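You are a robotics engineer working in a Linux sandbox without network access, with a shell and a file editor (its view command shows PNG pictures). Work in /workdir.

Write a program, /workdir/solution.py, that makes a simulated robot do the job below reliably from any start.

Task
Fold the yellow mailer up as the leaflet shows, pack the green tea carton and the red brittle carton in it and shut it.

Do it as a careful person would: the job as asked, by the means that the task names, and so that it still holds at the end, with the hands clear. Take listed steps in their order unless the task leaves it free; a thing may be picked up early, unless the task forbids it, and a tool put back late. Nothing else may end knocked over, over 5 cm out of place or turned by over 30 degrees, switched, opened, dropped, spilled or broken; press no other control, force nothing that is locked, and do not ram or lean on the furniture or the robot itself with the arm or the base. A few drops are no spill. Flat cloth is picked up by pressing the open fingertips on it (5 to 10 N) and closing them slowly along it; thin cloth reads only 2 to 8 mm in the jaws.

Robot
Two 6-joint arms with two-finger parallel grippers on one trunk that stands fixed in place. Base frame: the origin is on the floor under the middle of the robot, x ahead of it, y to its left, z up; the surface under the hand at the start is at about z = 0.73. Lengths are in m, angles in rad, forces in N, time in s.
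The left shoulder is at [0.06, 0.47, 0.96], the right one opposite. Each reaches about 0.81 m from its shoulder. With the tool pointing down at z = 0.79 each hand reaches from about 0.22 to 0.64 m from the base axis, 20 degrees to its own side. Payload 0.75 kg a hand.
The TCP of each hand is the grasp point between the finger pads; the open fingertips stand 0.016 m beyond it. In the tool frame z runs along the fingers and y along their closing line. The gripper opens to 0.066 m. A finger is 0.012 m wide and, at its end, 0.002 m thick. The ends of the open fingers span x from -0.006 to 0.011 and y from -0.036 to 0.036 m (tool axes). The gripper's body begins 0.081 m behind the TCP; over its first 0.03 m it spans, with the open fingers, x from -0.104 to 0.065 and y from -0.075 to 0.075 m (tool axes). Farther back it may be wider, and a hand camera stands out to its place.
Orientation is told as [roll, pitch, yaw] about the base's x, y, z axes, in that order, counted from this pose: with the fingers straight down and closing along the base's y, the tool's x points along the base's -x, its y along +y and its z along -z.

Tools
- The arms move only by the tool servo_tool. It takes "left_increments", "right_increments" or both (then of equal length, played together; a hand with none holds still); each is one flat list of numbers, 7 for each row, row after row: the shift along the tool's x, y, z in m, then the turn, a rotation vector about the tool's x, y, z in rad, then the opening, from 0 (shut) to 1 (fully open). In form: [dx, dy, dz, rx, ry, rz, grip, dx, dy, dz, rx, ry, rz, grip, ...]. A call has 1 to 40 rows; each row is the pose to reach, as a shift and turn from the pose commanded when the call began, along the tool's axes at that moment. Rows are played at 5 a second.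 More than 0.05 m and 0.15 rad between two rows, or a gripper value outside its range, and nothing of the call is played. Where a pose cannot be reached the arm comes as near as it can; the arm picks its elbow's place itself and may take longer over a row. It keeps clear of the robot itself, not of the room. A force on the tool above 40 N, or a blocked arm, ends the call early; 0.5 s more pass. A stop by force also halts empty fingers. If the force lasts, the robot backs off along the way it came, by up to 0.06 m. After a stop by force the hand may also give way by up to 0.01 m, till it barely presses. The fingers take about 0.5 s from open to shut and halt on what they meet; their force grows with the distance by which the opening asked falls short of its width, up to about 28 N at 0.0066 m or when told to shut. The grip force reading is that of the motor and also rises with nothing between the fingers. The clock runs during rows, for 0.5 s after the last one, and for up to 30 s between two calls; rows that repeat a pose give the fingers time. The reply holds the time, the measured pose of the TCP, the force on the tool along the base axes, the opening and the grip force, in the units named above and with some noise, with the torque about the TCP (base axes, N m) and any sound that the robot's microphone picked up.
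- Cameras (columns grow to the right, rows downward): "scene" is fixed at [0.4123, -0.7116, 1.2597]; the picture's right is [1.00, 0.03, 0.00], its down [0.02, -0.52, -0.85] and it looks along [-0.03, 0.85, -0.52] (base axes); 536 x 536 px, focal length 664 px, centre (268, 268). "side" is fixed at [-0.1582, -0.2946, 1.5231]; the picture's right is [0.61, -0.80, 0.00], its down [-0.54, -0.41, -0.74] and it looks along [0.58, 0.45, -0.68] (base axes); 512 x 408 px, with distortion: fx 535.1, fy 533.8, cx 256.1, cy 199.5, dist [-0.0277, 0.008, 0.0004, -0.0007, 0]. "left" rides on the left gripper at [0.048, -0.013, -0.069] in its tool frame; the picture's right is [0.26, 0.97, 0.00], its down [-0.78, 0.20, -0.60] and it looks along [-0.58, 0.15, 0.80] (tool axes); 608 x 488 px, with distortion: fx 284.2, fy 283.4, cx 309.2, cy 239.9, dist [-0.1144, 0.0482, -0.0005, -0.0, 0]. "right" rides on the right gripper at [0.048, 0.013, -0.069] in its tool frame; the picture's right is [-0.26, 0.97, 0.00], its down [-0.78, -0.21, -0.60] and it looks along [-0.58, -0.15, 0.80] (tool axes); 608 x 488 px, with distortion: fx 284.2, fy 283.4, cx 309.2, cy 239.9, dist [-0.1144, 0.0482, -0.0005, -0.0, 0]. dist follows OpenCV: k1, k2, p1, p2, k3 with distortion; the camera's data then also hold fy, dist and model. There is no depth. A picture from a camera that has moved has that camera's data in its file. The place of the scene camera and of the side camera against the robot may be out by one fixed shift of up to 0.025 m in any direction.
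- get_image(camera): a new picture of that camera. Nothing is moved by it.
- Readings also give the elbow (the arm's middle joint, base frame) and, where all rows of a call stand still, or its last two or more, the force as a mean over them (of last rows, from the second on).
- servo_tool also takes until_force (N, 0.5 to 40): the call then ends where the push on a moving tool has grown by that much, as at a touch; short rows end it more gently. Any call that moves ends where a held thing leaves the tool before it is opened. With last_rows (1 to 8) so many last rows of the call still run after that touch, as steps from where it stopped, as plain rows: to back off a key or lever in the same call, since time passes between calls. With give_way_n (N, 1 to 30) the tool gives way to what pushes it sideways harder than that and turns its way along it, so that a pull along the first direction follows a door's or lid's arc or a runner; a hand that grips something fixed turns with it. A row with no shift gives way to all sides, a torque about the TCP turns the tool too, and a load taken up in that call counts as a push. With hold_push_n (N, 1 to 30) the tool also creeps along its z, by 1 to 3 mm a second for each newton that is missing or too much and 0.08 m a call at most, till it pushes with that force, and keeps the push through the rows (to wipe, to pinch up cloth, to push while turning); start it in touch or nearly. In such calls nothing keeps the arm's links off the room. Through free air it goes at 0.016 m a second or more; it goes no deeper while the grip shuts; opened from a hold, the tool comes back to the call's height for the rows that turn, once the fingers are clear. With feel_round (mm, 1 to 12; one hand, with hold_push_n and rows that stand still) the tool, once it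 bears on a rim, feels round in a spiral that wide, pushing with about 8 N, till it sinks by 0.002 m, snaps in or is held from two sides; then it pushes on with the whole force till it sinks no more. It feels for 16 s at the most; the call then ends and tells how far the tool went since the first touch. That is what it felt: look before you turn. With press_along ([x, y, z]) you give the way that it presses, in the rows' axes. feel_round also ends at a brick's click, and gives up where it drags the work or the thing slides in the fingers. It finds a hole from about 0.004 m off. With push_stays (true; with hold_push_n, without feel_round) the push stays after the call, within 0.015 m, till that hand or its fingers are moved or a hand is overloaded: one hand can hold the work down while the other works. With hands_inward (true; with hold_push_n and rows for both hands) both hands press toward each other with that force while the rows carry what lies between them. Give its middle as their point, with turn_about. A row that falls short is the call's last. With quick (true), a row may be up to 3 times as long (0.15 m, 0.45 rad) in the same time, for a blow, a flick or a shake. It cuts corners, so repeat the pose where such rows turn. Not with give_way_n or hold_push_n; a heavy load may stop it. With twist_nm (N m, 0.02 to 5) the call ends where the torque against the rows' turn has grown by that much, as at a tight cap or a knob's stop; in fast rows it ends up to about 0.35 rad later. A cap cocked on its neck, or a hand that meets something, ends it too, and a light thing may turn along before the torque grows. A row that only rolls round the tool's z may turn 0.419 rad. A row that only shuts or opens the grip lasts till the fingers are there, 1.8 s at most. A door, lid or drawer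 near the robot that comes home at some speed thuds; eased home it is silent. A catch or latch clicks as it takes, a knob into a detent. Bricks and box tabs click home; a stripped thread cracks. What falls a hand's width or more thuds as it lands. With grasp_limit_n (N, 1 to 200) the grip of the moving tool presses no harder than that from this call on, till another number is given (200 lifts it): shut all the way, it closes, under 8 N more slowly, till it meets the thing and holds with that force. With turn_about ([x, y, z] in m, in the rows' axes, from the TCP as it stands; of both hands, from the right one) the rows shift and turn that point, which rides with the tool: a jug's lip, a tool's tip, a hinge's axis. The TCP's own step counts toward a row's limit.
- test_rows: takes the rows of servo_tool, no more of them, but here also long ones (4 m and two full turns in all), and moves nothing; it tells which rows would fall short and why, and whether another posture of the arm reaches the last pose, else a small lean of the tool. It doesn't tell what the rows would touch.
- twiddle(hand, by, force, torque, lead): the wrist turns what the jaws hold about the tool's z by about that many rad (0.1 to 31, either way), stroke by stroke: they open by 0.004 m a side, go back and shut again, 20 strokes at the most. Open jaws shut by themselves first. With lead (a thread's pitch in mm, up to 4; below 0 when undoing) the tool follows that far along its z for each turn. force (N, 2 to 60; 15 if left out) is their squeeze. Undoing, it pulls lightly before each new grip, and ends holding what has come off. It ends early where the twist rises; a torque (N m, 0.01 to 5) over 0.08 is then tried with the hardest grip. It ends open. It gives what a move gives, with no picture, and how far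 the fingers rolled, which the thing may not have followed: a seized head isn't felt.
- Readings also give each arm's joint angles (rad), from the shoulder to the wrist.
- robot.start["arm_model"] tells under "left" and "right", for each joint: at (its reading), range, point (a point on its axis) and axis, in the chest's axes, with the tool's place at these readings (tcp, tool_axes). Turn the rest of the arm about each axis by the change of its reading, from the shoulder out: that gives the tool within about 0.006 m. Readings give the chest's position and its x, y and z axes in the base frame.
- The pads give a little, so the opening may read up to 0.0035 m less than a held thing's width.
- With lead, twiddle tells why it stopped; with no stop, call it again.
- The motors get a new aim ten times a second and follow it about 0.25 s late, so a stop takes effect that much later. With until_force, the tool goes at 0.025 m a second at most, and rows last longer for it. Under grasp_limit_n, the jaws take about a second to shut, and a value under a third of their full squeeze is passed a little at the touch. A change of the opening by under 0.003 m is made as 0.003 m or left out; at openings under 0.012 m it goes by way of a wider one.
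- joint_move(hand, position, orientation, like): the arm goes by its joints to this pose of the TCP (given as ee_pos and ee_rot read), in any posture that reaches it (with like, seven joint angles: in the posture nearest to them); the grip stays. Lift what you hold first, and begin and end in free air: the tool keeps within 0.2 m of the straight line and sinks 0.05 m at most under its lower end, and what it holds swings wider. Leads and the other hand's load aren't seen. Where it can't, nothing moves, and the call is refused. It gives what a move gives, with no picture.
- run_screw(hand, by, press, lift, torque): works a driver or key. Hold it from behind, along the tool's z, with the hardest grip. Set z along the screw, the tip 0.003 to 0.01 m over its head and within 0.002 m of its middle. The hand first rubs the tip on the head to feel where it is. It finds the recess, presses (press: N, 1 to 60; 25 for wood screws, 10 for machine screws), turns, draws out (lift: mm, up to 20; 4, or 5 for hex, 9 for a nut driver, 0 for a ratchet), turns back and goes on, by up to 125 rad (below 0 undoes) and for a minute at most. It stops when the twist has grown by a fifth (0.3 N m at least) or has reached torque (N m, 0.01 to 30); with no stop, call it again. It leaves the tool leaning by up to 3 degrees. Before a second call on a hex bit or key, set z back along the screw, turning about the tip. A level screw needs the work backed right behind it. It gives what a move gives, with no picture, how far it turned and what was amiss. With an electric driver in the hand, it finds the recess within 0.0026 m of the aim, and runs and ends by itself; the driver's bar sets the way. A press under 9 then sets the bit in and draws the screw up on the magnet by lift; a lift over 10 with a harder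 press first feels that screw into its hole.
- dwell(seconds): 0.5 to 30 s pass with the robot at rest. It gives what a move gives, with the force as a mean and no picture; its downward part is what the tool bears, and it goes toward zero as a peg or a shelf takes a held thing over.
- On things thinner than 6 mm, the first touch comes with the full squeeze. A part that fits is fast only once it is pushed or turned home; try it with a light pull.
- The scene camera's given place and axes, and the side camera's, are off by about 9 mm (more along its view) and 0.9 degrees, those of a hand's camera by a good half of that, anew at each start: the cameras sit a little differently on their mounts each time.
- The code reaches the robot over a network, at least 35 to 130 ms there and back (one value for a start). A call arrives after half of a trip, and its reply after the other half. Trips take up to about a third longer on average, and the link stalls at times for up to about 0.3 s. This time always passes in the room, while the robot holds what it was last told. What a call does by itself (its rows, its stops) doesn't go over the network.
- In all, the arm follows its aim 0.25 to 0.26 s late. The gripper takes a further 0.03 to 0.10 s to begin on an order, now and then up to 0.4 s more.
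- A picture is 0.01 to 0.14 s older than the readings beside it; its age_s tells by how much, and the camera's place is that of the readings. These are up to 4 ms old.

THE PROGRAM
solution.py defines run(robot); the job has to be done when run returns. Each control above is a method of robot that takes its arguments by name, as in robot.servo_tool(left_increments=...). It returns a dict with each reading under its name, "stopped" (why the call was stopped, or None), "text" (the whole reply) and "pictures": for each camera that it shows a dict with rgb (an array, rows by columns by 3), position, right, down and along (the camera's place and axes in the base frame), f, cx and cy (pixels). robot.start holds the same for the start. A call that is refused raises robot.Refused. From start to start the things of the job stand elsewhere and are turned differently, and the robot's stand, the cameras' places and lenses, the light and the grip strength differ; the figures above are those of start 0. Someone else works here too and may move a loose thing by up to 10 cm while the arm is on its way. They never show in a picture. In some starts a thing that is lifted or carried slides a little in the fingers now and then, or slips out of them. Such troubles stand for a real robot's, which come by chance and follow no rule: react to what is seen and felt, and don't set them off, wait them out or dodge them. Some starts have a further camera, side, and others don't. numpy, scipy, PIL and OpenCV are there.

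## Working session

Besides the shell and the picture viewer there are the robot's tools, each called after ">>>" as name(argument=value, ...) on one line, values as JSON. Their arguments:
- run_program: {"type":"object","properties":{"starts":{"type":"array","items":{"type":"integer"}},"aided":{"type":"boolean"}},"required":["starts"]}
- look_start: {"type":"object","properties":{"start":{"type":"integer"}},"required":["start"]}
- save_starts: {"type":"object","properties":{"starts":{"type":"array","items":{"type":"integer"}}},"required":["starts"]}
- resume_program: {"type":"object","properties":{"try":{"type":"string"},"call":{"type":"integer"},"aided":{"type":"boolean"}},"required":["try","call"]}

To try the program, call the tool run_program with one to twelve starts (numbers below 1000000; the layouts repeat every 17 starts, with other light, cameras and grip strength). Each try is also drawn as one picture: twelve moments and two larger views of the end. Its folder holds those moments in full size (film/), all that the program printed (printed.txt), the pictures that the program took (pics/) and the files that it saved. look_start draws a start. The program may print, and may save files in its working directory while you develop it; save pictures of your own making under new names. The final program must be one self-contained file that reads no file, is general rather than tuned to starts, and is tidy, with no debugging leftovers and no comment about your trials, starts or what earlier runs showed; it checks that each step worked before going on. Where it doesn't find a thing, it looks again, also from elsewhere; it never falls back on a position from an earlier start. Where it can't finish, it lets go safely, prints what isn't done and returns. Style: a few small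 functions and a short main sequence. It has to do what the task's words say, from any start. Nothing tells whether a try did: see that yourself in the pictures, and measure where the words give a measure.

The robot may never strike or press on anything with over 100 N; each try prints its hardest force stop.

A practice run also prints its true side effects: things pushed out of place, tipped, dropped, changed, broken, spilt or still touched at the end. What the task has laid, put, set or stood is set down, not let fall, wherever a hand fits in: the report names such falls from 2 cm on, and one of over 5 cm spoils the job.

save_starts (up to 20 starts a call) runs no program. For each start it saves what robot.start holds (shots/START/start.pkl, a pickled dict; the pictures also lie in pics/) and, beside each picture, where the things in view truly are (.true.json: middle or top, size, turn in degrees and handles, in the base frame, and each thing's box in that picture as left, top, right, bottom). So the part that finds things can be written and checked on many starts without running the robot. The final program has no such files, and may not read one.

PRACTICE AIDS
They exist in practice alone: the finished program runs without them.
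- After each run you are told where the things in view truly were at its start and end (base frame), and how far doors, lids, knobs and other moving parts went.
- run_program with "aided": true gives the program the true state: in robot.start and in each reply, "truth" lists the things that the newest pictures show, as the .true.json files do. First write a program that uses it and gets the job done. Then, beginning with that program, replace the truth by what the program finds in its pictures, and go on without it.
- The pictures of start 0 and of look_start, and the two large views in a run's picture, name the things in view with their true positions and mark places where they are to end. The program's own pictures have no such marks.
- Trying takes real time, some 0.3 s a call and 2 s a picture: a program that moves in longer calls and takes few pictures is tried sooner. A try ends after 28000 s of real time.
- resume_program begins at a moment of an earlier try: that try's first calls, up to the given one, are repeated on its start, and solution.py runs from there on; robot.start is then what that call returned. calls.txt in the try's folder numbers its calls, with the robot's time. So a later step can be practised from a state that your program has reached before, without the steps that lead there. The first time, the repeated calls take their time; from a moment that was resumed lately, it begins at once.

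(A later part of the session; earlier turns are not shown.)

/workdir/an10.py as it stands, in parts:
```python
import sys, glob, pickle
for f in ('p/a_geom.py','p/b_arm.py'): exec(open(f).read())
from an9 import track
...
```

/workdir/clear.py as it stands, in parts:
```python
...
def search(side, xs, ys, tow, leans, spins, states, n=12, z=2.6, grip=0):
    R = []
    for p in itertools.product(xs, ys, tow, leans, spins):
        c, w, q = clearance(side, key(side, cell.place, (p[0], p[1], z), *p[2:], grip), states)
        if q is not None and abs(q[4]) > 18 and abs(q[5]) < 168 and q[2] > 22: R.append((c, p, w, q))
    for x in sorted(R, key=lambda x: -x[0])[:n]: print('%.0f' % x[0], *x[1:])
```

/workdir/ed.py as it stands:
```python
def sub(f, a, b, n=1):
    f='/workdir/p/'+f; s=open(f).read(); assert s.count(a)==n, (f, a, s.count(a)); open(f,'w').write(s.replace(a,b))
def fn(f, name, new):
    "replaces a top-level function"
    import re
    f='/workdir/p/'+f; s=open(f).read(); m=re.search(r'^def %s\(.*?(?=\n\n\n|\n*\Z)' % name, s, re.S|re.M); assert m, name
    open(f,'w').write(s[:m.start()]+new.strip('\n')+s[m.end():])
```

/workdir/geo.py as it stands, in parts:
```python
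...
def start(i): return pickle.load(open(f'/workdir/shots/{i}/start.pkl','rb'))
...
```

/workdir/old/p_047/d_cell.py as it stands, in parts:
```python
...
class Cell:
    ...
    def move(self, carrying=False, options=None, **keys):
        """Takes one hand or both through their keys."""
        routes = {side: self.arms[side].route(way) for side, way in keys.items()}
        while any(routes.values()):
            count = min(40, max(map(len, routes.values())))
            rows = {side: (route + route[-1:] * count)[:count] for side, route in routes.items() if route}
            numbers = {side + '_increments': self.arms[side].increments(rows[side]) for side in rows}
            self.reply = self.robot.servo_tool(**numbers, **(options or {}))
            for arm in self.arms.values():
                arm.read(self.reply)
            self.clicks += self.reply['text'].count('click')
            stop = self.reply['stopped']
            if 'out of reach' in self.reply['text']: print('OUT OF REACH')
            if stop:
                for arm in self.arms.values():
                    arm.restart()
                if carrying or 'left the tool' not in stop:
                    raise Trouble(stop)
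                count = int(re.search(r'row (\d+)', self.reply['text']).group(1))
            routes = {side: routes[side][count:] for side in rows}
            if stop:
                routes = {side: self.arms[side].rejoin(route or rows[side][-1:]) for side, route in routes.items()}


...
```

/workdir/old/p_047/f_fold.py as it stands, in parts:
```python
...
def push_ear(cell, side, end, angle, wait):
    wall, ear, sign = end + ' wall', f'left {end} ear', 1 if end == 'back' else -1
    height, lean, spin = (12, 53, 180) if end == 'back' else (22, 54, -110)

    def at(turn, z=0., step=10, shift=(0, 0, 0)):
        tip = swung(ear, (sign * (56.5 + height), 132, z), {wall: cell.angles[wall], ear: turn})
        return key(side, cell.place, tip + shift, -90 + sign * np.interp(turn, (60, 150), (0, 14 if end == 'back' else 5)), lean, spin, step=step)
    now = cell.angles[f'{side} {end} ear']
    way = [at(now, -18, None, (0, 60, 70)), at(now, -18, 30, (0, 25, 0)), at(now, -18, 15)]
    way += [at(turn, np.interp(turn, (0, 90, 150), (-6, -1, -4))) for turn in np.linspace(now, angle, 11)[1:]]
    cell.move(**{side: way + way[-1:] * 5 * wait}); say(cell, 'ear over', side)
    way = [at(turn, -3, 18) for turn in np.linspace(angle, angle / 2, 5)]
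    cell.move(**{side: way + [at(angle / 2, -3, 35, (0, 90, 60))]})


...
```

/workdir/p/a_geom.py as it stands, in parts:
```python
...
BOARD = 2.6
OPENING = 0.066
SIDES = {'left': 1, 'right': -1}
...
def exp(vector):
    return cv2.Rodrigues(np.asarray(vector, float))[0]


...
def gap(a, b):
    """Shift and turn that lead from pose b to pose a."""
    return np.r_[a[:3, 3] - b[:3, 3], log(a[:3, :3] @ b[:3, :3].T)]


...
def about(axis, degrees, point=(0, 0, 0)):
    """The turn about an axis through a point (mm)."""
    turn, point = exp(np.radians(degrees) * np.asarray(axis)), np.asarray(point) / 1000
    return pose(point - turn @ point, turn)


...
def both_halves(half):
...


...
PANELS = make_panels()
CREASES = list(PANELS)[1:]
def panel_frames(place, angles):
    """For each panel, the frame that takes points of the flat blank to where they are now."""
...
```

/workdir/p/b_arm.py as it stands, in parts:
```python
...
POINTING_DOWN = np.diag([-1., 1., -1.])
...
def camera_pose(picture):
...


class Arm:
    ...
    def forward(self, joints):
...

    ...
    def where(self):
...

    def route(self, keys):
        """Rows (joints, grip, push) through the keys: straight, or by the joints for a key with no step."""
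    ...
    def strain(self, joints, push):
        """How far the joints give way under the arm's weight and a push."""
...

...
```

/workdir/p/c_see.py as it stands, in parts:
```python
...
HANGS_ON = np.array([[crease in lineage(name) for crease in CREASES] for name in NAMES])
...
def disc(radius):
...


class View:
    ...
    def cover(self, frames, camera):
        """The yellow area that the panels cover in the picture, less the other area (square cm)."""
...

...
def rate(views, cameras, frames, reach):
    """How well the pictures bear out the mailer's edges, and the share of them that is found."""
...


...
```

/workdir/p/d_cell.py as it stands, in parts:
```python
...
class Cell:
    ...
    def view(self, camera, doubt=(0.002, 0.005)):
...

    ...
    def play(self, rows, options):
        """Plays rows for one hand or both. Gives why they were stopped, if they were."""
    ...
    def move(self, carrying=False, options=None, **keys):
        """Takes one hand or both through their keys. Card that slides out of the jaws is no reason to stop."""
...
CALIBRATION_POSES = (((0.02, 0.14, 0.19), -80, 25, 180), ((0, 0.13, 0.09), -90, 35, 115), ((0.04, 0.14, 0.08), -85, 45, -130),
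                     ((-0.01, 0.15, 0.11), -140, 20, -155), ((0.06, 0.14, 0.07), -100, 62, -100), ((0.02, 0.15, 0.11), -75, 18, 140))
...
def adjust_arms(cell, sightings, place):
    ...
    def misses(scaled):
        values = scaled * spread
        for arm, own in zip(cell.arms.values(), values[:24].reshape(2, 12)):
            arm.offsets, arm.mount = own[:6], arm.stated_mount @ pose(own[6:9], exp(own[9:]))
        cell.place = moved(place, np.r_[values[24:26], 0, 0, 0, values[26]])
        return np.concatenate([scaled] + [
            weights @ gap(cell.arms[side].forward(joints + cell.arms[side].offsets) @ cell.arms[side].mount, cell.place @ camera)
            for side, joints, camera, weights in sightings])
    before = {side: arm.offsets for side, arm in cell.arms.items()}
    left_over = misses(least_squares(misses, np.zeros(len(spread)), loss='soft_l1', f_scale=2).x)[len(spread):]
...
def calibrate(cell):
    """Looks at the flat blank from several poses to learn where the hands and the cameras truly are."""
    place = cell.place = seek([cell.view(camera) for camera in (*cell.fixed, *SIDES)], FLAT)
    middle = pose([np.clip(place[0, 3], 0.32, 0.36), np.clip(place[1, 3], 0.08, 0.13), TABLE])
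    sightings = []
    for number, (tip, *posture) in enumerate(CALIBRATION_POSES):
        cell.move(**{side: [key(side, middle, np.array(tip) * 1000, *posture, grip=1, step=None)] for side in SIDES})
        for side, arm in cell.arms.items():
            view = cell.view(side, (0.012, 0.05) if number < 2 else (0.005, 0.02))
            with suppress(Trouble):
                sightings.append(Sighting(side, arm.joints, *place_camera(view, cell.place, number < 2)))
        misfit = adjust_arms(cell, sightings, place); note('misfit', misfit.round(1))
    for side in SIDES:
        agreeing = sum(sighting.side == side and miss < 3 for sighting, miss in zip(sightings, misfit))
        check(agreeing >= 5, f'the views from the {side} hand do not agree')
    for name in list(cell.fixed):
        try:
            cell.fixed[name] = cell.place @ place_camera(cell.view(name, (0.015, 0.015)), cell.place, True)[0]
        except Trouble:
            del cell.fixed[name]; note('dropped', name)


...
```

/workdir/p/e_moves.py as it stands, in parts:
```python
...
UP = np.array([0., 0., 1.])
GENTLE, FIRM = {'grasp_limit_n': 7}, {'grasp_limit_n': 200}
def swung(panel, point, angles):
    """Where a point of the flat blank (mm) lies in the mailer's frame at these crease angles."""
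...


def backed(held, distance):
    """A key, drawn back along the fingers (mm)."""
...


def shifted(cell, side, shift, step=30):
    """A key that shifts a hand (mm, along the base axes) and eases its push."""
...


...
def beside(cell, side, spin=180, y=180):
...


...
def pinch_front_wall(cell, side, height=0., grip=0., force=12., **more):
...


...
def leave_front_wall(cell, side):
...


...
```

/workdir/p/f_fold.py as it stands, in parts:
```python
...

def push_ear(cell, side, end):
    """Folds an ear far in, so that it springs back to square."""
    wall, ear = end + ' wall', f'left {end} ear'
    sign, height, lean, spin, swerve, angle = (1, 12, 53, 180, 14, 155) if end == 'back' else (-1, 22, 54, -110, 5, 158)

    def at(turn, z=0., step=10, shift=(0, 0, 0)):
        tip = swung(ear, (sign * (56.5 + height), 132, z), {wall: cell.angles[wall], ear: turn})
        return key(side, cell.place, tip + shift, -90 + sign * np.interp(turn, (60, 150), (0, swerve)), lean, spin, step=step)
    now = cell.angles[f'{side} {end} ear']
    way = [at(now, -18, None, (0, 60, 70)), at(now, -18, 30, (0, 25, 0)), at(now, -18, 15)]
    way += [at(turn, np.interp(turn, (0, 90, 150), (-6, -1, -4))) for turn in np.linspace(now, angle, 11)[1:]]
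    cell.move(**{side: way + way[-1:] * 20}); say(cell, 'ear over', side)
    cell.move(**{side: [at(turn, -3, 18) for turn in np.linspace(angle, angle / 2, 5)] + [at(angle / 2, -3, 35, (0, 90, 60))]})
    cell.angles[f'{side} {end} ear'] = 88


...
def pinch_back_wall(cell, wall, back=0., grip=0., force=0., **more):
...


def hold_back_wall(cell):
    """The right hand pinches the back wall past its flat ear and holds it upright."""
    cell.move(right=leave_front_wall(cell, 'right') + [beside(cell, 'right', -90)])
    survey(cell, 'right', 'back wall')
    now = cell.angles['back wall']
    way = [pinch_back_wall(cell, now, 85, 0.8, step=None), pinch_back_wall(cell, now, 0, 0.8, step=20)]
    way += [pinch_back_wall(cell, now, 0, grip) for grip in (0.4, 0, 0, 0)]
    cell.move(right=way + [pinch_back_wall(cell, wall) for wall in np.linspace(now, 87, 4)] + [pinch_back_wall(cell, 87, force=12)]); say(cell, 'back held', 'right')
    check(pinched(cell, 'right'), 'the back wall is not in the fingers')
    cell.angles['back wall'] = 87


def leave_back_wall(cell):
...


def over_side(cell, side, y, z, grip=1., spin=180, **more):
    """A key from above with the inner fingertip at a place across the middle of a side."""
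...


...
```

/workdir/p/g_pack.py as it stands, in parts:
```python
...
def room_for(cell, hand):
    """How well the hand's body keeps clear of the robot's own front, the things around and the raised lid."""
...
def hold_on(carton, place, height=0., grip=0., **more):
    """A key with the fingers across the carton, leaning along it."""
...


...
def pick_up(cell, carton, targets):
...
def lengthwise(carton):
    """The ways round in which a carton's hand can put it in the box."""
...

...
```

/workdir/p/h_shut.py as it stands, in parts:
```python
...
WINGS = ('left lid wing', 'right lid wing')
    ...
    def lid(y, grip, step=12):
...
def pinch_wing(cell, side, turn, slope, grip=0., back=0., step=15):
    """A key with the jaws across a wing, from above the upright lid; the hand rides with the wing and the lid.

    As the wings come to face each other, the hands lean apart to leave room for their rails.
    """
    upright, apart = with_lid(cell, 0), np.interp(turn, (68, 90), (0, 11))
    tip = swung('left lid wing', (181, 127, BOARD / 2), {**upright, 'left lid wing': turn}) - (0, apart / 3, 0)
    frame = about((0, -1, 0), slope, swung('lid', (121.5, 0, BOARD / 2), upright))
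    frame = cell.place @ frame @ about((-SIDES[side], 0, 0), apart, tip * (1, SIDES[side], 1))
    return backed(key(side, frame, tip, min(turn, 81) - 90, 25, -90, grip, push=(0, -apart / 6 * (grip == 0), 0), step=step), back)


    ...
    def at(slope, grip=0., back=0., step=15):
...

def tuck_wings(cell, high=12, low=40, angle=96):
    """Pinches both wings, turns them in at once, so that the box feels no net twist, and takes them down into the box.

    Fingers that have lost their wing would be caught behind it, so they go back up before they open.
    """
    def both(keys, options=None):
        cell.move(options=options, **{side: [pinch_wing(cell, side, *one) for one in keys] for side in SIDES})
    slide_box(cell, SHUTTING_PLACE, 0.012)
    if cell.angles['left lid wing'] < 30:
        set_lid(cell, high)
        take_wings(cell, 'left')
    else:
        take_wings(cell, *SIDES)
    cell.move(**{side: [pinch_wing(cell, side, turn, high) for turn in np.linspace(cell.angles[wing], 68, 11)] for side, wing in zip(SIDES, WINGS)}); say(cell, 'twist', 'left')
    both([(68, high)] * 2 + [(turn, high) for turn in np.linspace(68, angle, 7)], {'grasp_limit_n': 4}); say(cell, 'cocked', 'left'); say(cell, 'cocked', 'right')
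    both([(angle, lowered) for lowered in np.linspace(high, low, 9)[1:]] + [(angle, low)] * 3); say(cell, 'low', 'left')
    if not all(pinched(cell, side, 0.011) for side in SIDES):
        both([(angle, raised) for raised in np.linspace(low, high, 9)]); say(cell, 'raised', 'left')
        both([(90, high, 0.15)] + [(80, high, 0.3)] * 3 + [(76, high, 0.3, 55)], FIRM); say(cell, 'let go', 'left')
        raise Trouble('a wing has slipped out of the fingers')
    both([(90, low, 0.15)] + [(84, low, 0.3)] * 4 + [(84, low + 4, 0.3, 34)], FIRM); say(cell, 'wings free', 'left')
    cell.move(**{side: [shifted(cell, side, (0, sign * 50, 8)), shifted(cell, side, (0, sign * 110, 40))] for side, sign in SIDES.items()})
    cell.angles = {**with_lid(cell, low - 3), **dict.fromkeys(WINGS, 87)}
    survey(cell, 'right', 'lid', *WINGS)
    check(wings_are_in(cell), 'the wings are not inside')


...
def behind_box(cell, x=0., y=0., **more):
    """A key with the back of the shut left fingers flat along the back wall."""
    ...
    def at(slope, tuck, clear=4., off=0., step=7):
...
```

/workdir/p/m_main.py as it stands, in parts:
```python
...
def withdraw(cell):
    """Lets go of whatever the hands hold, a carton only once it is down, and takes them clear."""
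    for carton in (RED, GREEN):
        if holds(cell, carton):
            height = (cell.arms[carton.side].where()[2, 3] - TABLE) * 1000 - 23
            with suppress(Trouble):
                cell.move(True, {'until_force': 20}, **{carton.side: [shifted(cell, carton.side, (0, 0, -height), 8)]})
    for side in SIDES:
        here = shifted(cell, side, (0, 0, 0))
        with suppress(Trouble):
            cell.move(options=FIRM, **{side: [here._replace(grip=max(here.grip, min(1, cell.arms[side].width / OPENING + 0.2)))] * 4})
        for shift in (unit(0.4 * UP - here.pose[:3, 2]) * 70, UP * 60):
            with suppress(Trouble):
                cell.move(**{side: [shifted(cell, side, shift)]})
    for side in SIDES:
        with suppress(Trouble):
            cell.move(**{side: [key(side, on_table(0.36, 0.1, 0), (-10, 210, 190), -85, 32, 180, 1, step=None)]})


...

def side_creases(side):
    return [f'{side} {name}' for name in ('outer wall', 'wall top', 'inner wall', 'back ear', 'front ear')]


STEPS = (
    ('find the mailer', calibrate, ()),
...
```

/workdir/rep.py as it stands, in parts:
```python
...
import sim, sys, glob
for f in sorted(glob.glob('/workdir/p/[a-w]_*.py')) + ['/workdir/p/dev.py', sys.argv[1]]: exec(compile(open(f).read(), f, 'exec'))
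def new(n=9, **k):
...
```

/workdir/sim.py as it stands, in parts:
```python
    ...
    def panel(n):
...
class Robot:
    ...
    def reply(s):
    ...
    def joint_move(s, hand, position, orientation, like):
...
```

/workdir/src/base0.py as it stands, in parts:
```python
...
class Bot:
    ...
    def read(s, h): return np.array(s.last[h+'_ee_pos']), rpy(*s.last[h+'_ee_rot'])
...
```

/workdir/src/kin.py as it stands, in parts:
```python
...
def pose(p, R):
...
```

```bash
cd /workdir && python3 - <<'E'
from ed import *
sub('h_shut.py',"tip = swung('left lid wing', (181, 127, BOARD / 2), {**upright","tip = swung('left lid wing', (181, 127 - 1.2 * SIDES[side], BOARD / 2), {**upright")
sub('h_shut.py',"""    As the wings come to face each other, the hands lean apart to leave room for their rails.
""","""    The left wing, softer for having been bent before, is held on a shorter lever. As the wings come to face
    each other, the hands lean apart to leave room for their rails.
""")
sub('h_shut.py',"high=12, low=40, angle=96","high=12, low=40, angle=98")
sub('d_cell.py',"""                count = int(re.search(r'row (\\d+)', self.reply['text']).group(1))
""","""                count = int(next(iter(re.findall(r'row (\\d+)', self.reply['text'])), count))
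""")
E
cat > build.py <<'E'
import glob, re, sys
s=''.join(open(f).read() for f in sorted(glob.glob('/workdir/p/[a-w]_*.py')))
s=re.sub(r"; (say|sayc|note|noteb|logged)\(.*\)$", "", s, flags=re.M)
s=re.sub(r"note\('(drag|located)'.*?\); ", "", s)
assert not re.search(r"\b(say|sayc|note|noteb|logged|I)\(", s)
open(sys.argv[1] if len(sys.argv)>1 else '/workdir/final.py','w').write(s)
L=s.split('\n'); print(len(L),'lines; over 120:',sum(len(l)>120 for l in L),'over 130:',sum(len(l)>130 for l in L))
E
python3 build.py; python3 -m pyflakes final.py 2>&1 | head; awk 'length>120 {print NR": "$0}' final.py
```

```text
1539 lines; over 120: 59 over 130: 26
python3.13: No module named pyflakes
173:         """At the start and after a stop the measured pose is the commanded one, and the robot itself allows for the sag."""
174:         self.command, self.goal, self.allowance = self.reading, self.joints + self.offsets, self.strain(self.joints, np.zeros(3))
246:             if np.linalg.norm(steps[:, :3], axis=1).max() < 0.038 and np.linalg.norm(steps[:, 3:], axis=1).max() < 0.125:
285:     turn = (about((0, 0, 1), toward - 90) @ about((1, 0, 0), lean))[:3, :3] @ POINTING_DOWN @ exp([0, 0, np.radians(spin)])
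314:     loops = [(index, panel.outline, 1) for index, panel in enumerate(PANELS.values())] + [(0, slot, -1) for slot in slots]
367:         weight = cv2.dilate(np.uint8(self.yellow), disc(2)) * ~self.hidden / (cv2.dilate(yellowness, disc(3)).clip(0) + 15)
390:         return self.votes[mask > 0].sum() * (100 * np.linalg.norm(frames['floor'][:3, 3] - camera[:3, 3]) / self.focal[0]) ** 2
432:         drop = np.where(either[:, None], np.abs(drop), drop.clip(0)) * (drop / (np.linalg.norm(slopes, axis=2) + 1e-6)) ** 6
434:         clear = peaks * np.clip((drop - 0.03) / np.where(either, 0.08, 0.2)[:, None], 0, 1) * np.exp(-(steps / window) ** 2)
471:             rows[:, 6:first] = np.einsum('ni,nci->nc', sense, np.cross(axes, points[:, None] - hinges)) * HANGS_ON[panels]
496:     for shifts, turns in ((np.linspace(-0.18, 0.18, 19), np.arange(-90, 91, 10)), (np.linspace(-0.02, 0.02, 9), np.arange(-10, 11, 2))):
581:         self.fixed = {name: camera_pose(picture) for name, picture in robot.start['pictures'].items() if name not in SIDES}
615:             self.reply = self.robot.joint_move(hand=side, position=arm.command[:3, 3].tolist(), orientation=turn.tolist(),
633:             stop = self.play({side: (route + route[-1:] * count)[:count] for side, route in routes.items() if route}, options or {})
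647: CALIBRATION_POSES = (((0.02, 0.14, 0.19), -80, 25, 180), ((0, 0.13, 0.09), -90, 35, 115), ((0.04, 0.14, 0.08), -85, 45, -130),
648:                      ((-0.01, 0.15, 0.11), -140, 20, -155), ((0.06, 0.14, 0.07), -100, 62, -100), ((0.02, 0.15, 0.11), -75, 18, 140))
671:             weights @ gap(cell.arms[side].forward(joints + cell.arms[side].offsets) @ cell.arms[side].mount, cell.place @ camera)
707:     return rate(views, found.cameras, frames, 0.004)[0] + sum(view.cover(frames, camera) for view, camera in zip(views, found.cameras)) / 2
712:     doubt = np.r_[0.02, 0.02, 0.0005, 0.003, 0.003, 0.1, np.radians([1 + min(5, abs(angles[name]) / 3) for name in CREASES])]
783:         return key(side, cell.place, (x, y + (height - BOARD) * np.tan(np.radians(lean)) / 2, height), toward, lean, spin, grip, **more)
844:     return [pinch_front_wall(cell, side, 0, grip, 0) for grip in (0, 0.3, 0.6, 0.6)] + [pinch_front_wall(cell, side, 60, 0.6, 0, step=25)]
860:             cell.move(**{side: [at(side, force=6)] * 3 + [at(side), at(side, 15, step=8), at(side, 95, step=25)] for side in SIDES})
879:         return at(edge - out * 56 + along * (56 + beyond), -along * force * share, step, np.interp(degrees, (0, 50), (4, 12)))
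882:     way = [at(edge + out * 12 + UP * 4, step=20), at(edge + out * 5, step=3), at(edge + out, -out * 2 - UP, 2), at(edge + out, -out * force - UP)]
894:         angles = {'back wall': wall, 'lid': min(0, 87 - wall), 'left lid wing': np.interp(wall, (0, 20, 60), (36, 15, 2))}
934:         frames = panel_frames(about((0, -1, 0), tilt, (*PANELS['front wall'].hinge, 0)), {**cell.angles, 'left lid wing': wing})
938:     way = [beside(cell, 'left'), at(0, now, 1, 165, None), at(0, now, 1, step=20)] + [at(0, now, grip) for grip in (0.6, 0.3, 0, 0, 0)]
939:     way += [at(part * tilt, now * (1 - part)) for part in np.linspace(0, 1, 8)[1:]] + [at(tilt, -twist / 2)] + [at(tilt, -twist)] * 8
991:     cell.move(left=[at(wall, step=22) for wall in np.linspace(angle, angle / 2, 6)] + [at(angle / 2, 12, 180, 30), beside(cell, 'left')])
1006:         return key(side, cell.place, tip + shift, -90 + sign * np.interp(turn, (60, 150), (0, swerve)), lean, spin, step=step)
1011:     cell.move(**{side: [at(turn, -3, 18) for turn in np.linspace(angle, angle / 2, 5)] + [at(angle / 2, -3, 35, (0, 90, 60))]})
1067:     cell.move(right=way + [pinch_back_wall(cell, wall) for wall in np.linspace(now, 87, 4)] + [pinch_back_wall(cell, 87, force=12)])
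1073:     return [pinch_back_wall(cell, 86, 0, grip) for grip in (0, 0.3, 0.7, 0.7)] + [pinch_back_wall(cell, 86, 85, 0.7, step=25)]
1083:     """Rolls the raised side over the ears with one finger, backs it with the other and works its tabs into the slots."""
1086:     way = [over_side(cell, side, y, z, step=step) for y, z, step in ((205, 130, None), (215, 55, 25), (150, 68, 14), (100, 82, 12), (78, 88, 9))]
1098:     cell.angles.update({f'{side} {name}': 90 for name in ('outer wall', 'wall top', 'inner wall', 'front ear', 'back ear')})
1123:     cell.move(**{other: (leave_back_wall(cell) if side == 'left' else leave_front_wall(cell, other)) + [beside(cell, other)]})
1132: HAND = np.array([(x, y, 16 - height) for x, half, height in ((28, 75, 97), (-28, 75, 97), (65, 25, 85), (-112, 22, 115), (-112, 22, 155))
1183:                 found.append((room_for(cell, keys[1]) + leeway / 5 - len(joints) * 1e-4 - abs(lean) * 1e-3, held, grasp, target))
1222:     way = [hold_on(carton, place, 15, step=10)] + [hold_on(carton, pose(spot, target[:3, :3]), step=25) for spot in over]
1226:     out = hold_on(carton, pose(over[-1], target[:3, :3]) if len(over) else target, 30 if len(over) else 100, opened, step=25)
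1227:     cell.move(options=FIRM, **{side: [hold_on(carton, target, 0, opened)] * 3 + [hold_on(carton, target, 20, opened, step=10), out]})
1246:     """Lays the red carton ready beside the box. If the lid leaves the right hand no room, the box is slid aside first."""
1266:     turn = max(lengthwise(carton), key=lambda one: np.sum(hold_on(carton, cell.place @ pose(turn=one)).pose * arm.where()))
1267:     above, aside = (hold_on(carton, cell.place @ pose((-0.018, y, 0.115), turn), grip=1, step=25) for y in (0, SIDES[side] * 0.18))
1288:     held, place, target = pick_up(cell, carton, [cell.place @ pose((-0.007, 0, level), turn) for turn in lengthwise(carton)])
1315:         return backed(key('left', cell.frames(**{'tuck flap': turn})['tuck flap'], (265, 44, BOARD / 2), -96, 90, 0, grip, step=step), back)
1340:     tip = swung('left lid wing', (181, 127 - 1.2 * SIDES[side], BOARD / 2), {**upright, 'left lid wing': turn}) - (0, apart / 3, 0)
1343:     return backed(key(side, frame, tip, min(turn, 81) - 90, 25, -90, grip, push=(0, -apart / 6 * (grip == 0), 0), step=step), back)
1357:         way = [(now, slope, opened, 55, None), (now, slope, opened)] + [(now, slope, part * opened) for part in (0.6, 0.25, 0, 0, 0)]
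1364:     """Bends the lid well down by its left wing, so that it will sink over the wings by itself, and hands it to the right hand."""
1367:         return backed(key('left', cell.frames(**angles)['left lid wing'], (192, 108, BOARD / 2), -96, 90, 0, grip, step=step), back)
1393:     cell.move(**{side: [pinch_wing(cell, side, turn, high) for turn in np.linspace(cell.angles[wing], 68, 11)] for side, wing in zip(SIDES, WINGS)})
1401:     cell.move(**{side: [shifted(cell, side, (0, sign * 50, 8)), shifted(cell, side, (0, sign * 110, 40))] for side, sign in SIDES.items()})
1425:     """Bends the tuck flap with one fingertip until its edge is behind the front wall, and lowers the lid with the other."""
1434:     cell.move(right=[key('right', cell.place, (-20, 110, 230), -50, 20, -90, 1, step=None), at(slope, tuck, 10, 50, None)],
1435:               left=[beside(cell, 'left', -99, 220), behind_box(cell, 25, 130, step=None), behind_box(cell, 14, 10, step=25), behind_box(cell, step=6)])
1441:     cell.move(right=[shifted(cell, 'right', (-20, 0, 70))], left=[behind_box(cell, 14, 10, step=8), behind_box(cell, 25, 130, step=25)])
1480:             cell.move(options=FIRM, **{side: [here._replace(grip=max(here.grip, min(1, cell.arms[side].width / OPENING + 0.2)))] * 4})
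```

```bash
cd /workdir && mkdir -p bak/p058 && cp p/*.py bak/p058/ && cat > /tmp/tidy.py <<'E'
from ed import *
f='b_arm.py'
sub(f,'''        """At the start and after a stop the measured pose is the commanded one, and the robot itself allows for the sag."""
        self.command, self.goal, self.allowance = self.reading, self.joints + self.offsets, self.strain(self.joints, np.zeros(3))
        self.lead, self.push = np.zeros(6), np.zeros(3)
''','''        """At the start and after a stop the measured pose is the commanded one, and the robot allows for the sag."""
        self.command, self.goal = self.reading, self.joints + self.offsets
        self.lead, self.push = np.zeros(6), np.zeros(3)
        self.allowance = self.strain(self.joints, self.push)
''')
sub(f,'''            if np.linalg.norm(steps[:, :3], axis=1).max() < 0.038 and np.linalg.norm(steps[:, 3:], axis=1).max() < 0.125:
''','''            if np.all(np.linalg.norm(steps.reshape(-1, 2, 3), axis=2) < (0.038, 0.125)):
''')
sub(f,'''    turn = (about((0, 0, 1), toward - 90) @ about((1, 0, 0), lean))[:3, :3] @ POINTING_DOWN @ exp([0, 0, np.radians(spin)])
''','''    slant = about((0, 0, 1), toward - 90) @ about((1, 0, 0), lean)
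    turn = slant[:3, :3] @ POINTING_DOWN @ exp([0, 0, np.radians(spin)])
''')
f='c_see.py'
sub(f,'''    loops = [(index, panel.outline, 1) for index, panel in enumerate(PANELS.values())] + [(0, slot, -1) for slot in slots]
''','''    loops = [(index, panel.outline, 1) for index, panel in enumerate(PANELS.values())]
    loops += [(0, slot, -1) for slot in slots]
''')
sub(f,'''        weight = cv2.dilate(np.uint8(self.yellow), disc(2)) * ~self.hidden / (cv2.dilate(yellowness, disc(3)).clip(0) + 15)
''','''        contrast = cv2.dilate(yellowness, disc(3)).clip(0) + 15
        weight = cv2.dilate(np.uint8(self.yellow), disc(2)) * ~self.hidden / contrast
''')
sub(f,'''        return self.votes[mask > 0].sum() * (100 * np.linalg.norm(frames['floor'][:3, 3] - camera[:3, 3]) / self.focal[0]) ** 2
''','''        pixel = 100 * np.linalg.norm(frames['floor'][:3, 3] - camera[:3, 3]) / self.focal[0]
        return self.votes[mask > 0].sum() * pixel ** 2
''')
sub(f,'''        drop = np.where(either[:, None], np.abs(drop), drop.clip(0)) * (drop / (np.linalg.norm(slopes, axis=2) + 1e-6)) ** 6
''','''        parallel = (drop / (np.linalg.norm(slopes, axis=2) + 1e-6)) ** 6
        drop = np.where(either[:, None], np.abs(drop), drop.clip(0)) * parallel
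''')
sub(f,'''        clear = peaks * np.clip((drop - 0.03) / np.where(either, 0.08, 0.2)[:, None], 0, 1) * np.exp(-(steps / window) ** 2)
''','''        strength = np.clip((drop - 0.03) / np.where(either, 0.08, 0.2)[:, None], 0, 1)
        clear = peaks * strength * np.exp(-(steps / window) ** 2)
''')
sub(f,'''            rows[:, 6:first] = np.einsum('ni,nci->nc', sense, np.cross(axes, points[:, None] - hinges)) * HANGS_ON[panels]
''','''            swings = np.cross(axes, points[:, None] - hinges)
            rows[:, 6:first] = np.einsum('ni,nci->nc', sense, swings) * HANGS_ON[panels]
''')
sub(f,'''    for shifts, turns in ((np.linspace(-0.18, 0.18, 19), np.arange(-90, 91, 10)), (np.linspace(-0.02, 0.02, 9), np.arange(-10, 11, 2))):
''','''    for shifts, turns in ((np.linspace(-0.18, 0.18, 19), np.arange(-90, 91, 10)),
                          (np.linspace(-0.02, 0.02, 9), np.arange(-10, 11, 2))):
''')
f='d_cell.py'
sub(f,'''        self.fixed = {name: camera_pose(picture) for name, picture in robot.start['pictures'].items() if name not in SIDES}
''','''        pictures = robot.start['pictures']
        self.fixed = {name: camera_pose(pictures[name]) for name in pictures if name not in SIDES}
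''')
sub(f,'''            self.reply = self.robot.joint_move(hand=side, position=arm.command[:3, 3].tolist(), orientation=turn.tolist(),
                                               like=list(self.reply[side + '_joint angles']))
''','''            self.reply = self.robot.joint_move(hand=side, position=arm.command[:3, 3].tolist(),
                                               orientation=turn.tolist(), like=list(self.reply[side + '_joint angles']))
''')
sub(f,'''            stop = self.play({side: (route + route[-1:] * count)[:count] for side, route in routes.items() if route}, options or {})
''','''            rows = {side: (route + route[-1:] * count)[:count] for side, route in routes.items() if route}
            stop = self.play(rows, options or {})
''')
sub(f,'''CALIBRATION_POSES = (((0.02, 0.14, 0.19), -80, 25, 180), ((0, 0.13, 0.09), -90, 35, 115), ((0.04, 0.14, 0.08), -85, 45, -130),
                     ((-0.01, 0.15, 0.11), -140, 20, -155), ((0.06, 0.14, 0.07), -100, 62, -100), ((0.02, 0.15, 0.11), -75, 18, 140))
''','''CALIBRATION_POSES = (
    ((20, 140, 190), -80, 25, 180), ((0, 130, 90), -90, 35, 115), ((40, 140, 80), -85, 45, -130),
    ((-10, 150, 110), -140, 20, -155), ((60, 140, 70), -100, 62, -100), ((20, 150, 110), -75, 18, 140))
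''')
sub(f,'''    for number, (tip, *posture) in enumerate(CALIBRATION_POSES):
        cell.move(**{side: [key(side, middle, np.array(tip) * 1000, *posture, grip=1, step=None)] for side in SIDES})
''','''    for number, posture in enumerate(CALIBRATION_POSES):
        cell.move(**{side: [key(side, middle, *posture, grip=1, step=None)] for side in SIDES})
''')
sub(f,'''        return np.concatenate([scaled] + [
            weights @ gap(cell.arms[side].forward(joints + cell.arms[side].offsets) @ cell.arms[side].mount, cell.place @ camera)
            for side, joints, camera, weights in sightings])
''','''        found = [scaled]
        for side, joints, camera, weights in sightings:
            arm = cell.arms[side]
            found.append(weights @ gap(arm.forward(joints + arm.offsets) @ arm.mount, cell.place @ camera))
        return np.concatenate(found)
''')
sub(f,'''    return rate(views, found.cameras, frames, 0.004)[0] + sum(view.cover(frames, camera) for view, camera in zip(views, found.cameras)) / 2
''','''    cover = sum(view.cover(frames, camera) for view, camera in zip(views, found.cameras))
    return rate(views, found.cameras, frames, 0.004)[0] + cover / 2
''')
sub(f,'''    doubt = np.r_[0.02, 0.02, 0.0005, 0.003, 0.003, 0.1, np.radians([1 + min(5, abs(angles[name]) / 3) for name in CREASES])]
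''','''    slack = [1 + min(5, abs(angles[name]) / 3) for name in CREASES]
    doubt = np.r_[0.02, 0.02, 0.0005, 0.003, 0.003, 0.1, np.radians(slack)]
''')
f='e_moves.py'
sub(f,'''        return key(side, cell.place, (x, y + (height - BOARD) * np.tan(np.radians(lean)) / 2, height), toward, lean, spin, grip, **more)
''','''        tip = (x, y + (height - BOARD) * np.tan(np.radians(lean)) / 2, height)
        return key(side, cell.place, tip, toward, lean, spin, grip, **more)
''')
sub(f,'''    return [pinch_front_wall(cell, side, 0, grip, 0) for grip in (0, 0.3, 0.6, 0.6)] + [pinch_front_wall(cell, side, 60, 0.6, 0, step=25)]
''','''    way = [pinch_front_wall(cell, side, 0, grip, 0) for grip in (0, 0.3, 0.6, 0.6)]
    return way + [pinch_front_wall(cell, side, 60, 0.6, 0, step=25)]
''')
sub(f,'''            cell.move(**{side: [at(side, force=6)] * 3 + [at(side), at(side, 15, step=8), at(side, 95, step=25)] for side in SIDES})
''','''            cell.move(**{side: [at(side, force=6)] * 3 + [at(side), at(side, 15, step=8), at(side, 95, step=25)]
                         for side in SIDES})
''')
f='f_fold.py'
sub(f,'''        return at(edge - out * 56 + along * (56 + beyond), -along * force * share, step, np.interp(degrees, (0, 50), (4, 12)))
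''','''        tip = edge - out * 56 + along * (56 + beyond)
        return at(tip, -along * force * share, step, np.interp(degrees, (0, 50), (4, 12)))
''')
sub(f,'''at(edge + out * 5, step=3), at(edge + out, -out * 2 - UP, 2), at(edge + out, -out * force - UP)]
''','''at(edge + out * 5, step=3),
           at(edge + out, -out * 2 - UP, 2), at(edge + out, -out * force - UP)]
''')
sub(f,'''        angles = {'back wall': wall, 'lid': min(0, 87 - wall), 'left lid wing': np.interp(wall, (0, 20, 60), (36, 15, 2))}
''','''        wing = np.interp(wall, (0, 20, 60), (36, 15, 2))
        angles = {'back wall': wall, 'lid': min(0, 87 - wall), 'left lid wing': wing}
''')
sub(f,'''        frames = panel_frames(about((0, -1, 0), tilt, (*PANELS['front wall'].hinge, 0)), {**cell.angles, 'left lid wing': wing})
''','''        tilted = about((0, -1, 0), tilt, (*PANELS['front wall'].hinge, 0))
        frames = panel_frames(tilted, {**cell.angles, 'left lid wing': wing})
''')
sub(f,'''at(0, now, 1, step=20)] + [at(0, now, grip) for grip in (0.6, 0.3, 0, 0, 0)]
    way += [at(part * tilt, now * (1 - part)) for part in np.linspace(0, 1, 8)[1:]] + [at(tilt, -twist / 2)] + [at(tilt, -twist)] * 8
    cell.move(left=way);''','''at(0, now, 1, step=20)]
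    way += [at(0, now, grip) for grip in (0.6, 0.3, 0, 0, 0)]
    way += [at(part * tilt, now * (1 - part)) for part in np.linspace(0, 1, 8)[1:]]
    cell.move(left=way + [at(tilt, -twist / 2)] + [at(tilt, -twist)] * 8);''')
sub(f,'''    cell.move(left=[at(wall, step=22) for wall in np.linspace(angle, angle / 2, 6)] + [at(angle / 2, 12, 180, 30), beside(cell, 'left')])
''','''    way = [at(wall, step=22) for wall in np.linspace(angle, angle / 2, 6)]
    cell.move(left=way + [at(angle / 2, 12, 180, 30), beside(cell, 'left')])
''')
sub(f,'''        return key(side, cell.place, tip + shift, -90 + sign * np.interp(turn, (60, 150), (0, swerve)), lean, spin, step=step)
''','''        toward = -90 + sign * np.interp(turn, (60, 150), (0, swerve))
        return key(side, cell.place, tip + shift, toward, lean, spin, step=step)
''')
sub(f,'''    cell.move(**{side: [at(turn, -3, 18) for turn in np.linspace(angle, angle / 2, 5)] + [at(angle / 2, -3, 35, (0, 90, 60))]})
''','''    way = [at(turn, -3, 18) for turn in np.linspace(angle, angle / 2, 5)]
    cell.move(**{side: way + [at(angle / 2, -3, 35, (0, 90, 60))]})
''')
sub(f,'''    cell.move(right=way + [pinch_back_wall(cell, wall) for wall in np.linspace(now, 87, 4)] + [pinch_back_wall(cell, 87, force=12)]);''','''    way += [pinch_back_wall(cell, wall) for wall in np.linspace(now, 87, 4)]
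    cell.move(right=way + [pinch_back_wall(cell, 87, force=12)]);''')
sub(f,'''    return [pinch_back_wall(cell, 86, 0, grip) for grip in (0, 0.3, 0.7, 0.7)] + [pinch_back_wall(cell, 86, 85, 0.7, step=25)]
''','''    way = [pinch_back_wall(cell, 86, 0, grip) for grip in (0, 0.3, 0.7, 0.7)]
    return way + [pinch_back_wall(cell, 86, 85, 0.7, step=25)]
''')
sub(f,'"""Rolls the raised side over the ears with one finger, backs it with the other and works its tabs into the slots."""','"""Rolls the raised side over the ears with one finger, backs it with the other and works its tabs home."""')
sub(f,'''    way = [over_side(cell, side, y, z, step=step) for y, z, step in ((205, 130, None), (215, 55, 25), (150, 68, 14), (100, 82, 12), (78, 88, 9))]
''','''    approach = ((205, 130, None), (215, 55, 25), (150, 68, 14), (100, 82, 12), (78, 88, 9))
    way = [over_side(cell, side, y, z, step=step) for y, z, step in approach]
''')
sub(f,'''    cell.angles.update({f'{side} {name}': 90 for name in ('outer wall', 'wall top', 'inner wall', 'front ear', 'back ear')})
''','''    cell.angles.update(dict.fromkeys(side_creases(side), 90))
''')
sub(f,'''    cell.move(**{other: (leave_back_wall(cell) if side == 'left' else leave_front_wall(cell, other)) + [beside(cell, other)]})
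''','''    leave = leave_back_wall(cell) if side == 'left' else leave_front_wall(cell, other)
    cell.move(**{other: leave + [beside(cell, other)]})
''')
sc='''def side_creases(side):
    return [f'{side} {name}' for name in ('outer wall', 'wall top', 'inner wall', 'back ear', 'front ear')]


'''
sub('m_main.py',sc,'')
sub(f,'def push_ear(',sc+'def push_ear(')
f='g_pack.py'
sub(f,'''HAND = np.array([(x, y, 16 - height) for x, half, height in ((28, 75, 97), (-28, 75, 97), (65, 25, 85), (-112, 22, 115), (-112, 22, 155))
                 for y in (half, -half)]) / 1000
''','''HAND_CORNERS = np.array(both_halves([(28, 75), (-28, 75), (65, 25), (-112, 22), (-112, 22)]))
''') if False else None
sub(f,'''HAND = np.array([(x, y, 16 - height) for x, half, height in ((28, 75, 97), (-28, 75, 97), (65, 25, 85), (-112, 22, 115), (-112, 22, 155))
                 for y in (half, -half)]) / 1000
''','''HALF_HAND = np.array([(28, 75, -81), (-28, 75, -81), (65, 25, -69), (-112, 22, -99), (-112, 22, -139)]) / 1000
HAND = np.r_[HALF_HAND, HALF_HAND * (1, -1, 1)]
''')
sub(f,'''                found.append((room_for(cell, keys[1]) + leeway / 5 - len(joints) * 1e-4 - abs(lean) * 1e-3, held, grasp, target))
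''','''                merit = room_for(cell, keys[1]) + leeway / 5 - len(joints) * 1e-4 - abs(lean) * 1e-3
                found.append((merit, held, grasp, target))
''')
sub(f,'''    way = [hold_on(carton, place, 15, step=10)] + [hold_on(carton, pose(spot, target[:3, :3]), step=25) for spot in over]
''','''    places = [pose(spot, target[:3, :3]) for spot in over]
    way = [hold_on(carton, place, 15, step=10)] + [hold_on(carton, one, step=25) for one in places]
''')
sub(f,'''    out = hold_on(carton, pose(over[-1], target[:3, :3]) if len(over) else target, 30 if len(over) else 100, opened, step=25)
    cell.move(options=FIRM, **{side: [hold_on(carton, target, 0, opened)] * 3 + [hold_on(carton, target, 20, opened, step=10), out]});''','''    way = [hold_on(carton, target, 0, opened)] * 3 + [hold_on(carton, target, 20, opened, step=10)]
    out, height = (places[-1], 30) if places else (target, 100)
    cell.move(options=FIRM, **{side: way + [hold_on(carton, out, height, opened, step=25)]});''')
sub(f,'"""Lays the red carton ready beside the box. If the lid leaves the right hand no room, the box is slid aside first."""','"""Lays the red carton ready beside the box, which is slid aside first if its lid leaves the hand no room."""')
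sub(f,'''    turn = max(lengthwise(carton), key=lambda one: np.sum(hold_on(carton, cell.place @ pose(turn=one)).pose * arm.where()))
    above, aside = (hold_on(carton, cell.place @ pose((-0.018, y, 0.115), turn), grip=1, step=25) for y in (0, SIDES[side] * 0.18))
''','''    turn = max(lengthwise(carton),
               key=lambda one: np.sum(hold_on(carton, cell.place @ pose(turn=one)).pose * arm.where()))
    above, aside = (hold_on(carton, cell.place @ pose((-0.018, y, 0.115), turn), grip=1, step=25)
                    for y in (0, SIDES[side] * 0.18))
''')
sub(f,'''    held, place, target = pick_up(cell, carton, [cell.place @ pose((-0.007, 0, level), turn) for turn in lengthwise(carton)])
''','''    targets = [cell.place @ pose((-0.007, 0, level), turn) for turn in lengthwise(carton)]
    held, place, target = pick_up(cell, carton, targets)
''')
f='h_shut.py'
sub(f,'''        return backed(key('left', cell.frames(**{'tuck flap': turn})['tuck flap'], (265, 44, BOARD / 2), -96, 90, 0, grip, step=step), back)
''','''        frame = cell.frames(**{'tuck flap': turn})['tuck flap']
        return backed(key('left', frame, (265, 44, BOARD / 2), -96, 90, 0, grip, step=step), back)
''')
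sub(f,'''    tip = swung('left lid wing', (181, 127 - 1.2 * SIDES[side], BOARD / 2), {**upright, 'left lid wing': turn}) - (0, apart / 3, 0)
''','''    spot = (181, 127 - 1.2 * SIDES[side], BOARD / 2)
    tip = swung('left lid wing', spot, {**upright, 'left lid wing': turn}) - (0, apart / 3, 0)
''')
sub(f,'''    return backed(key(side, frame, tip, min(turn, 81) - 90, 25, -90, grip, push=(0, -apart / 6 * (grip == 0), 0), step=step), back)
''','''    push = (0, -apart / 6 * (grip == 0), 0)
    return backed(key(side, frame, tip, min(turn, 81) - 90, 25, -90, grip, push=push, step=step), back)
''')
sub(f,'''(now, slope, opened)] + [(now, slope, part * opened) for part in (0.6, 0.25, 0, 0, 0)]
''','''(now, slope, opened)]
        way += [(now, slope, part * opened) for part in (0.6, 0.25, 0, 0, 0)]
''')
sub(f,'"""Bends the lid well down by its left wing, so that it will sink over the wings by itself, and hands it to the right hand."""','"""Bends the lid well down by its left wing, so that it will sink by itself, and hands it to the right hand."""')
sub(f,'''        return backed(key('left', cell.frames(**angles)['left lid wing'], (192, 108, BOARD / 2), -96, 90, 0, grip, step=step), back)
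''','''        frame = cell.frames(**angles)['left lid wing']
        return backed(key('left', frame, (192, 108, BOARD / 2), -96, 90, 0, grip, step=step), back)
''')
sub(f,'''for turn in np.linspace(cell.angles[wing], 68, 11)] for side, wing in zip(SIDES, WINGS)})''','''for turn in np.linspace(cell.angles[wing], 68, 11)]
                 for side, wing in zip(SIDES, WINGS)})''')
sub(f,'''shifted(cell, side, (0, sign * 110, 40))] for side, sign in SIDES.items()})''','''shifted(cell, side, (0, sign * 110, 40))]
                 for side, sign in SIDES.items()})''')
sub(f,'"""Bends the tuck flap with one fingertip until its edge is behind the front wall, and lowers the lid with the other."""','"""One fingertip bends the tuck flap until its edge is behind the front wall; the other lowers the lid."""')
sub(f,'''    cell.move(right=[key('right', cell.place, (-20, 110, 230), -50, 20, -90, 1, step=None), at(slope, tuck, 10, 50, None)],
              left=[beside(cell, 'left', -99, 220), behind_box(cell, 25, 130, step=None), behind_box(cell, 14, 10, step=25), behind_box(cell, step=6)]);''','''    way = [behind_box(cell, 25, 130, step=None), behind_box(cell, 14, 10, step=25), behind_box(cell, step=6)]
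    over = key('right', cell.place, (-20, 110, 230), -50, 20, -90, 1, step=None)
    cell.move(right=[over, at(slope, tuck, 10, 50, None)], left=[beside(cell, 'left', -99, 220)] + way);''')
sub(f,'''    cell.move(right=[shifted(cell, 'right', (-20, 0, 70))], left=[behind_box''','''    cell.move(right=[shifted(cell, 'right', (-20, 0, 70))],
              left=[behind_box''')
f='m_main.py'
sub(f,'''        with suppress(Trouble):
            cell.move(options=FIRM, **{side: [here._replace(grip=max(here.grip, min(1, cell.arms[side].width / OPENING + 0.2)))] * 4})
''','''        opened = max(here.grip, min(1, cell.arms[side].width / OPENING + 0.2))
        with suppress(Trouble):
            cell.move(options=FIRM, **{side: [here._replace(grip=opened)] * 4})
''')
E
python3 -c "exec(open('/tmp/tidy.py').read())" && python3 build.py && awk 'length>120 {print NR": "$0}' final.py; cat rep.py | head -40
```

```text
1586 lines; over 120: 0 over 130: 0
"replica harness: python3 rep.py experiment.py 'code'"
import sim, sys, glob
for f in sorted(glob.glob('/workdir/p/[a-w]_*.py')) + ['/workdir/p/dev.py', sys.argv[1]]: exec(compile(open(f).read(), f, 'exec'))
def new(n=9, **k):
    global r, cell
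    r = sim.Robot(n, **k); cell = Cell(Spy(r)); use_truth(cell); return cell
def save(name): pickle.dump((r.dump(), {h: a.__dict__ for h, a in cell.arms.items()}, {k: v for k, v in cell.__dict__.items() if k not in ('robot', 'arms')}), open(f'/workdir/v/{name}.rep', 'wb'))
def load(name, **k):
    new(place=(.38, .12, 0), **k); x, arms, d = pickle.load(open(f'/workdir/v/{name}.rep', 'rb')); r.load(x); cell.__dict__.update(d); cell.robot.note(r.start)
    for h in arms: cell.arms[h].__dict__.update(arms[h])
    return cell
def put(name, x, y, yaw, z=0):
    r.d.joint(name).qpos[:] = [x, y, .74+z, np.cos(np.radians(yaw/2)), 0, 0, np.sin(np.radians(yaw/2))]; r.d.joint(name).qvel[:] = 0
def parked(): put('red brittle carton', .56, -.13, 0); put('green tea carton', .4, .56, 0)
def setup(place=(.367, .09, 0), latch=(), k={}, packed=False, **ang):
    new(place=place, **k); r.d.joint('base').qpos[:] = r.m.qpos0[:7]; r.d.qvel[:] = 0; r.d.qpos[r.ci] = 0; r.rest[:] = 0; parked(); full = {short(n): n for n in CREASES}
    for h in latch:
        for n, a in (('outer wall', 90), ('wall top', 90), ('inner wall', 90), ('front ear', 90), ('back ear', 90)): ang.setdefault(short(h + ' ' + n), a)
        r.d.eq_active[r.m.equality(h + ' tab').id] = 1
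    for k, a in ang.items():
        i = r.names.index(full[k]); r.d.qpos[r.ci[i]] = np.radians(a); r.rest[:, i] = np.radians(a)
    if packed: put('green tea carton', place[0] - .005, place[1], 90, .003); put('red brittle carton', place[0] - .005, place[1], 90, .021)
    r.step(.5); cell.robot.note(r.reply()); use_truth(cell); r.hits = {}
sheet = dict(n=250)
def hits(every=False):
    H = {}
    for k, v in r.hits.items():
        k = '/'.join(short(n) if n in PANELS else n.replace('left ', 'l.').replace('right ', 'r.').replace('finger-1', 'f').replace('finger1', 'f') for n in k.split('/')); H[k] = max(H.get(k, -99), v)
    if H: print("   HITS", ' '.join(f'{k} {v:.0f}' if v >= 0 else f'{k} ~{-v:.0f}mm' for k, v in H.items()))
    r.hits = {}
try: exec(sys.argv[2])
finally:
    if r.frames: r.sheet(**sheet)
    else: cv2.imwrite('/workdir/v/s.png', np.zeros((8, 8, 3), 'u1'))
    hits()
```

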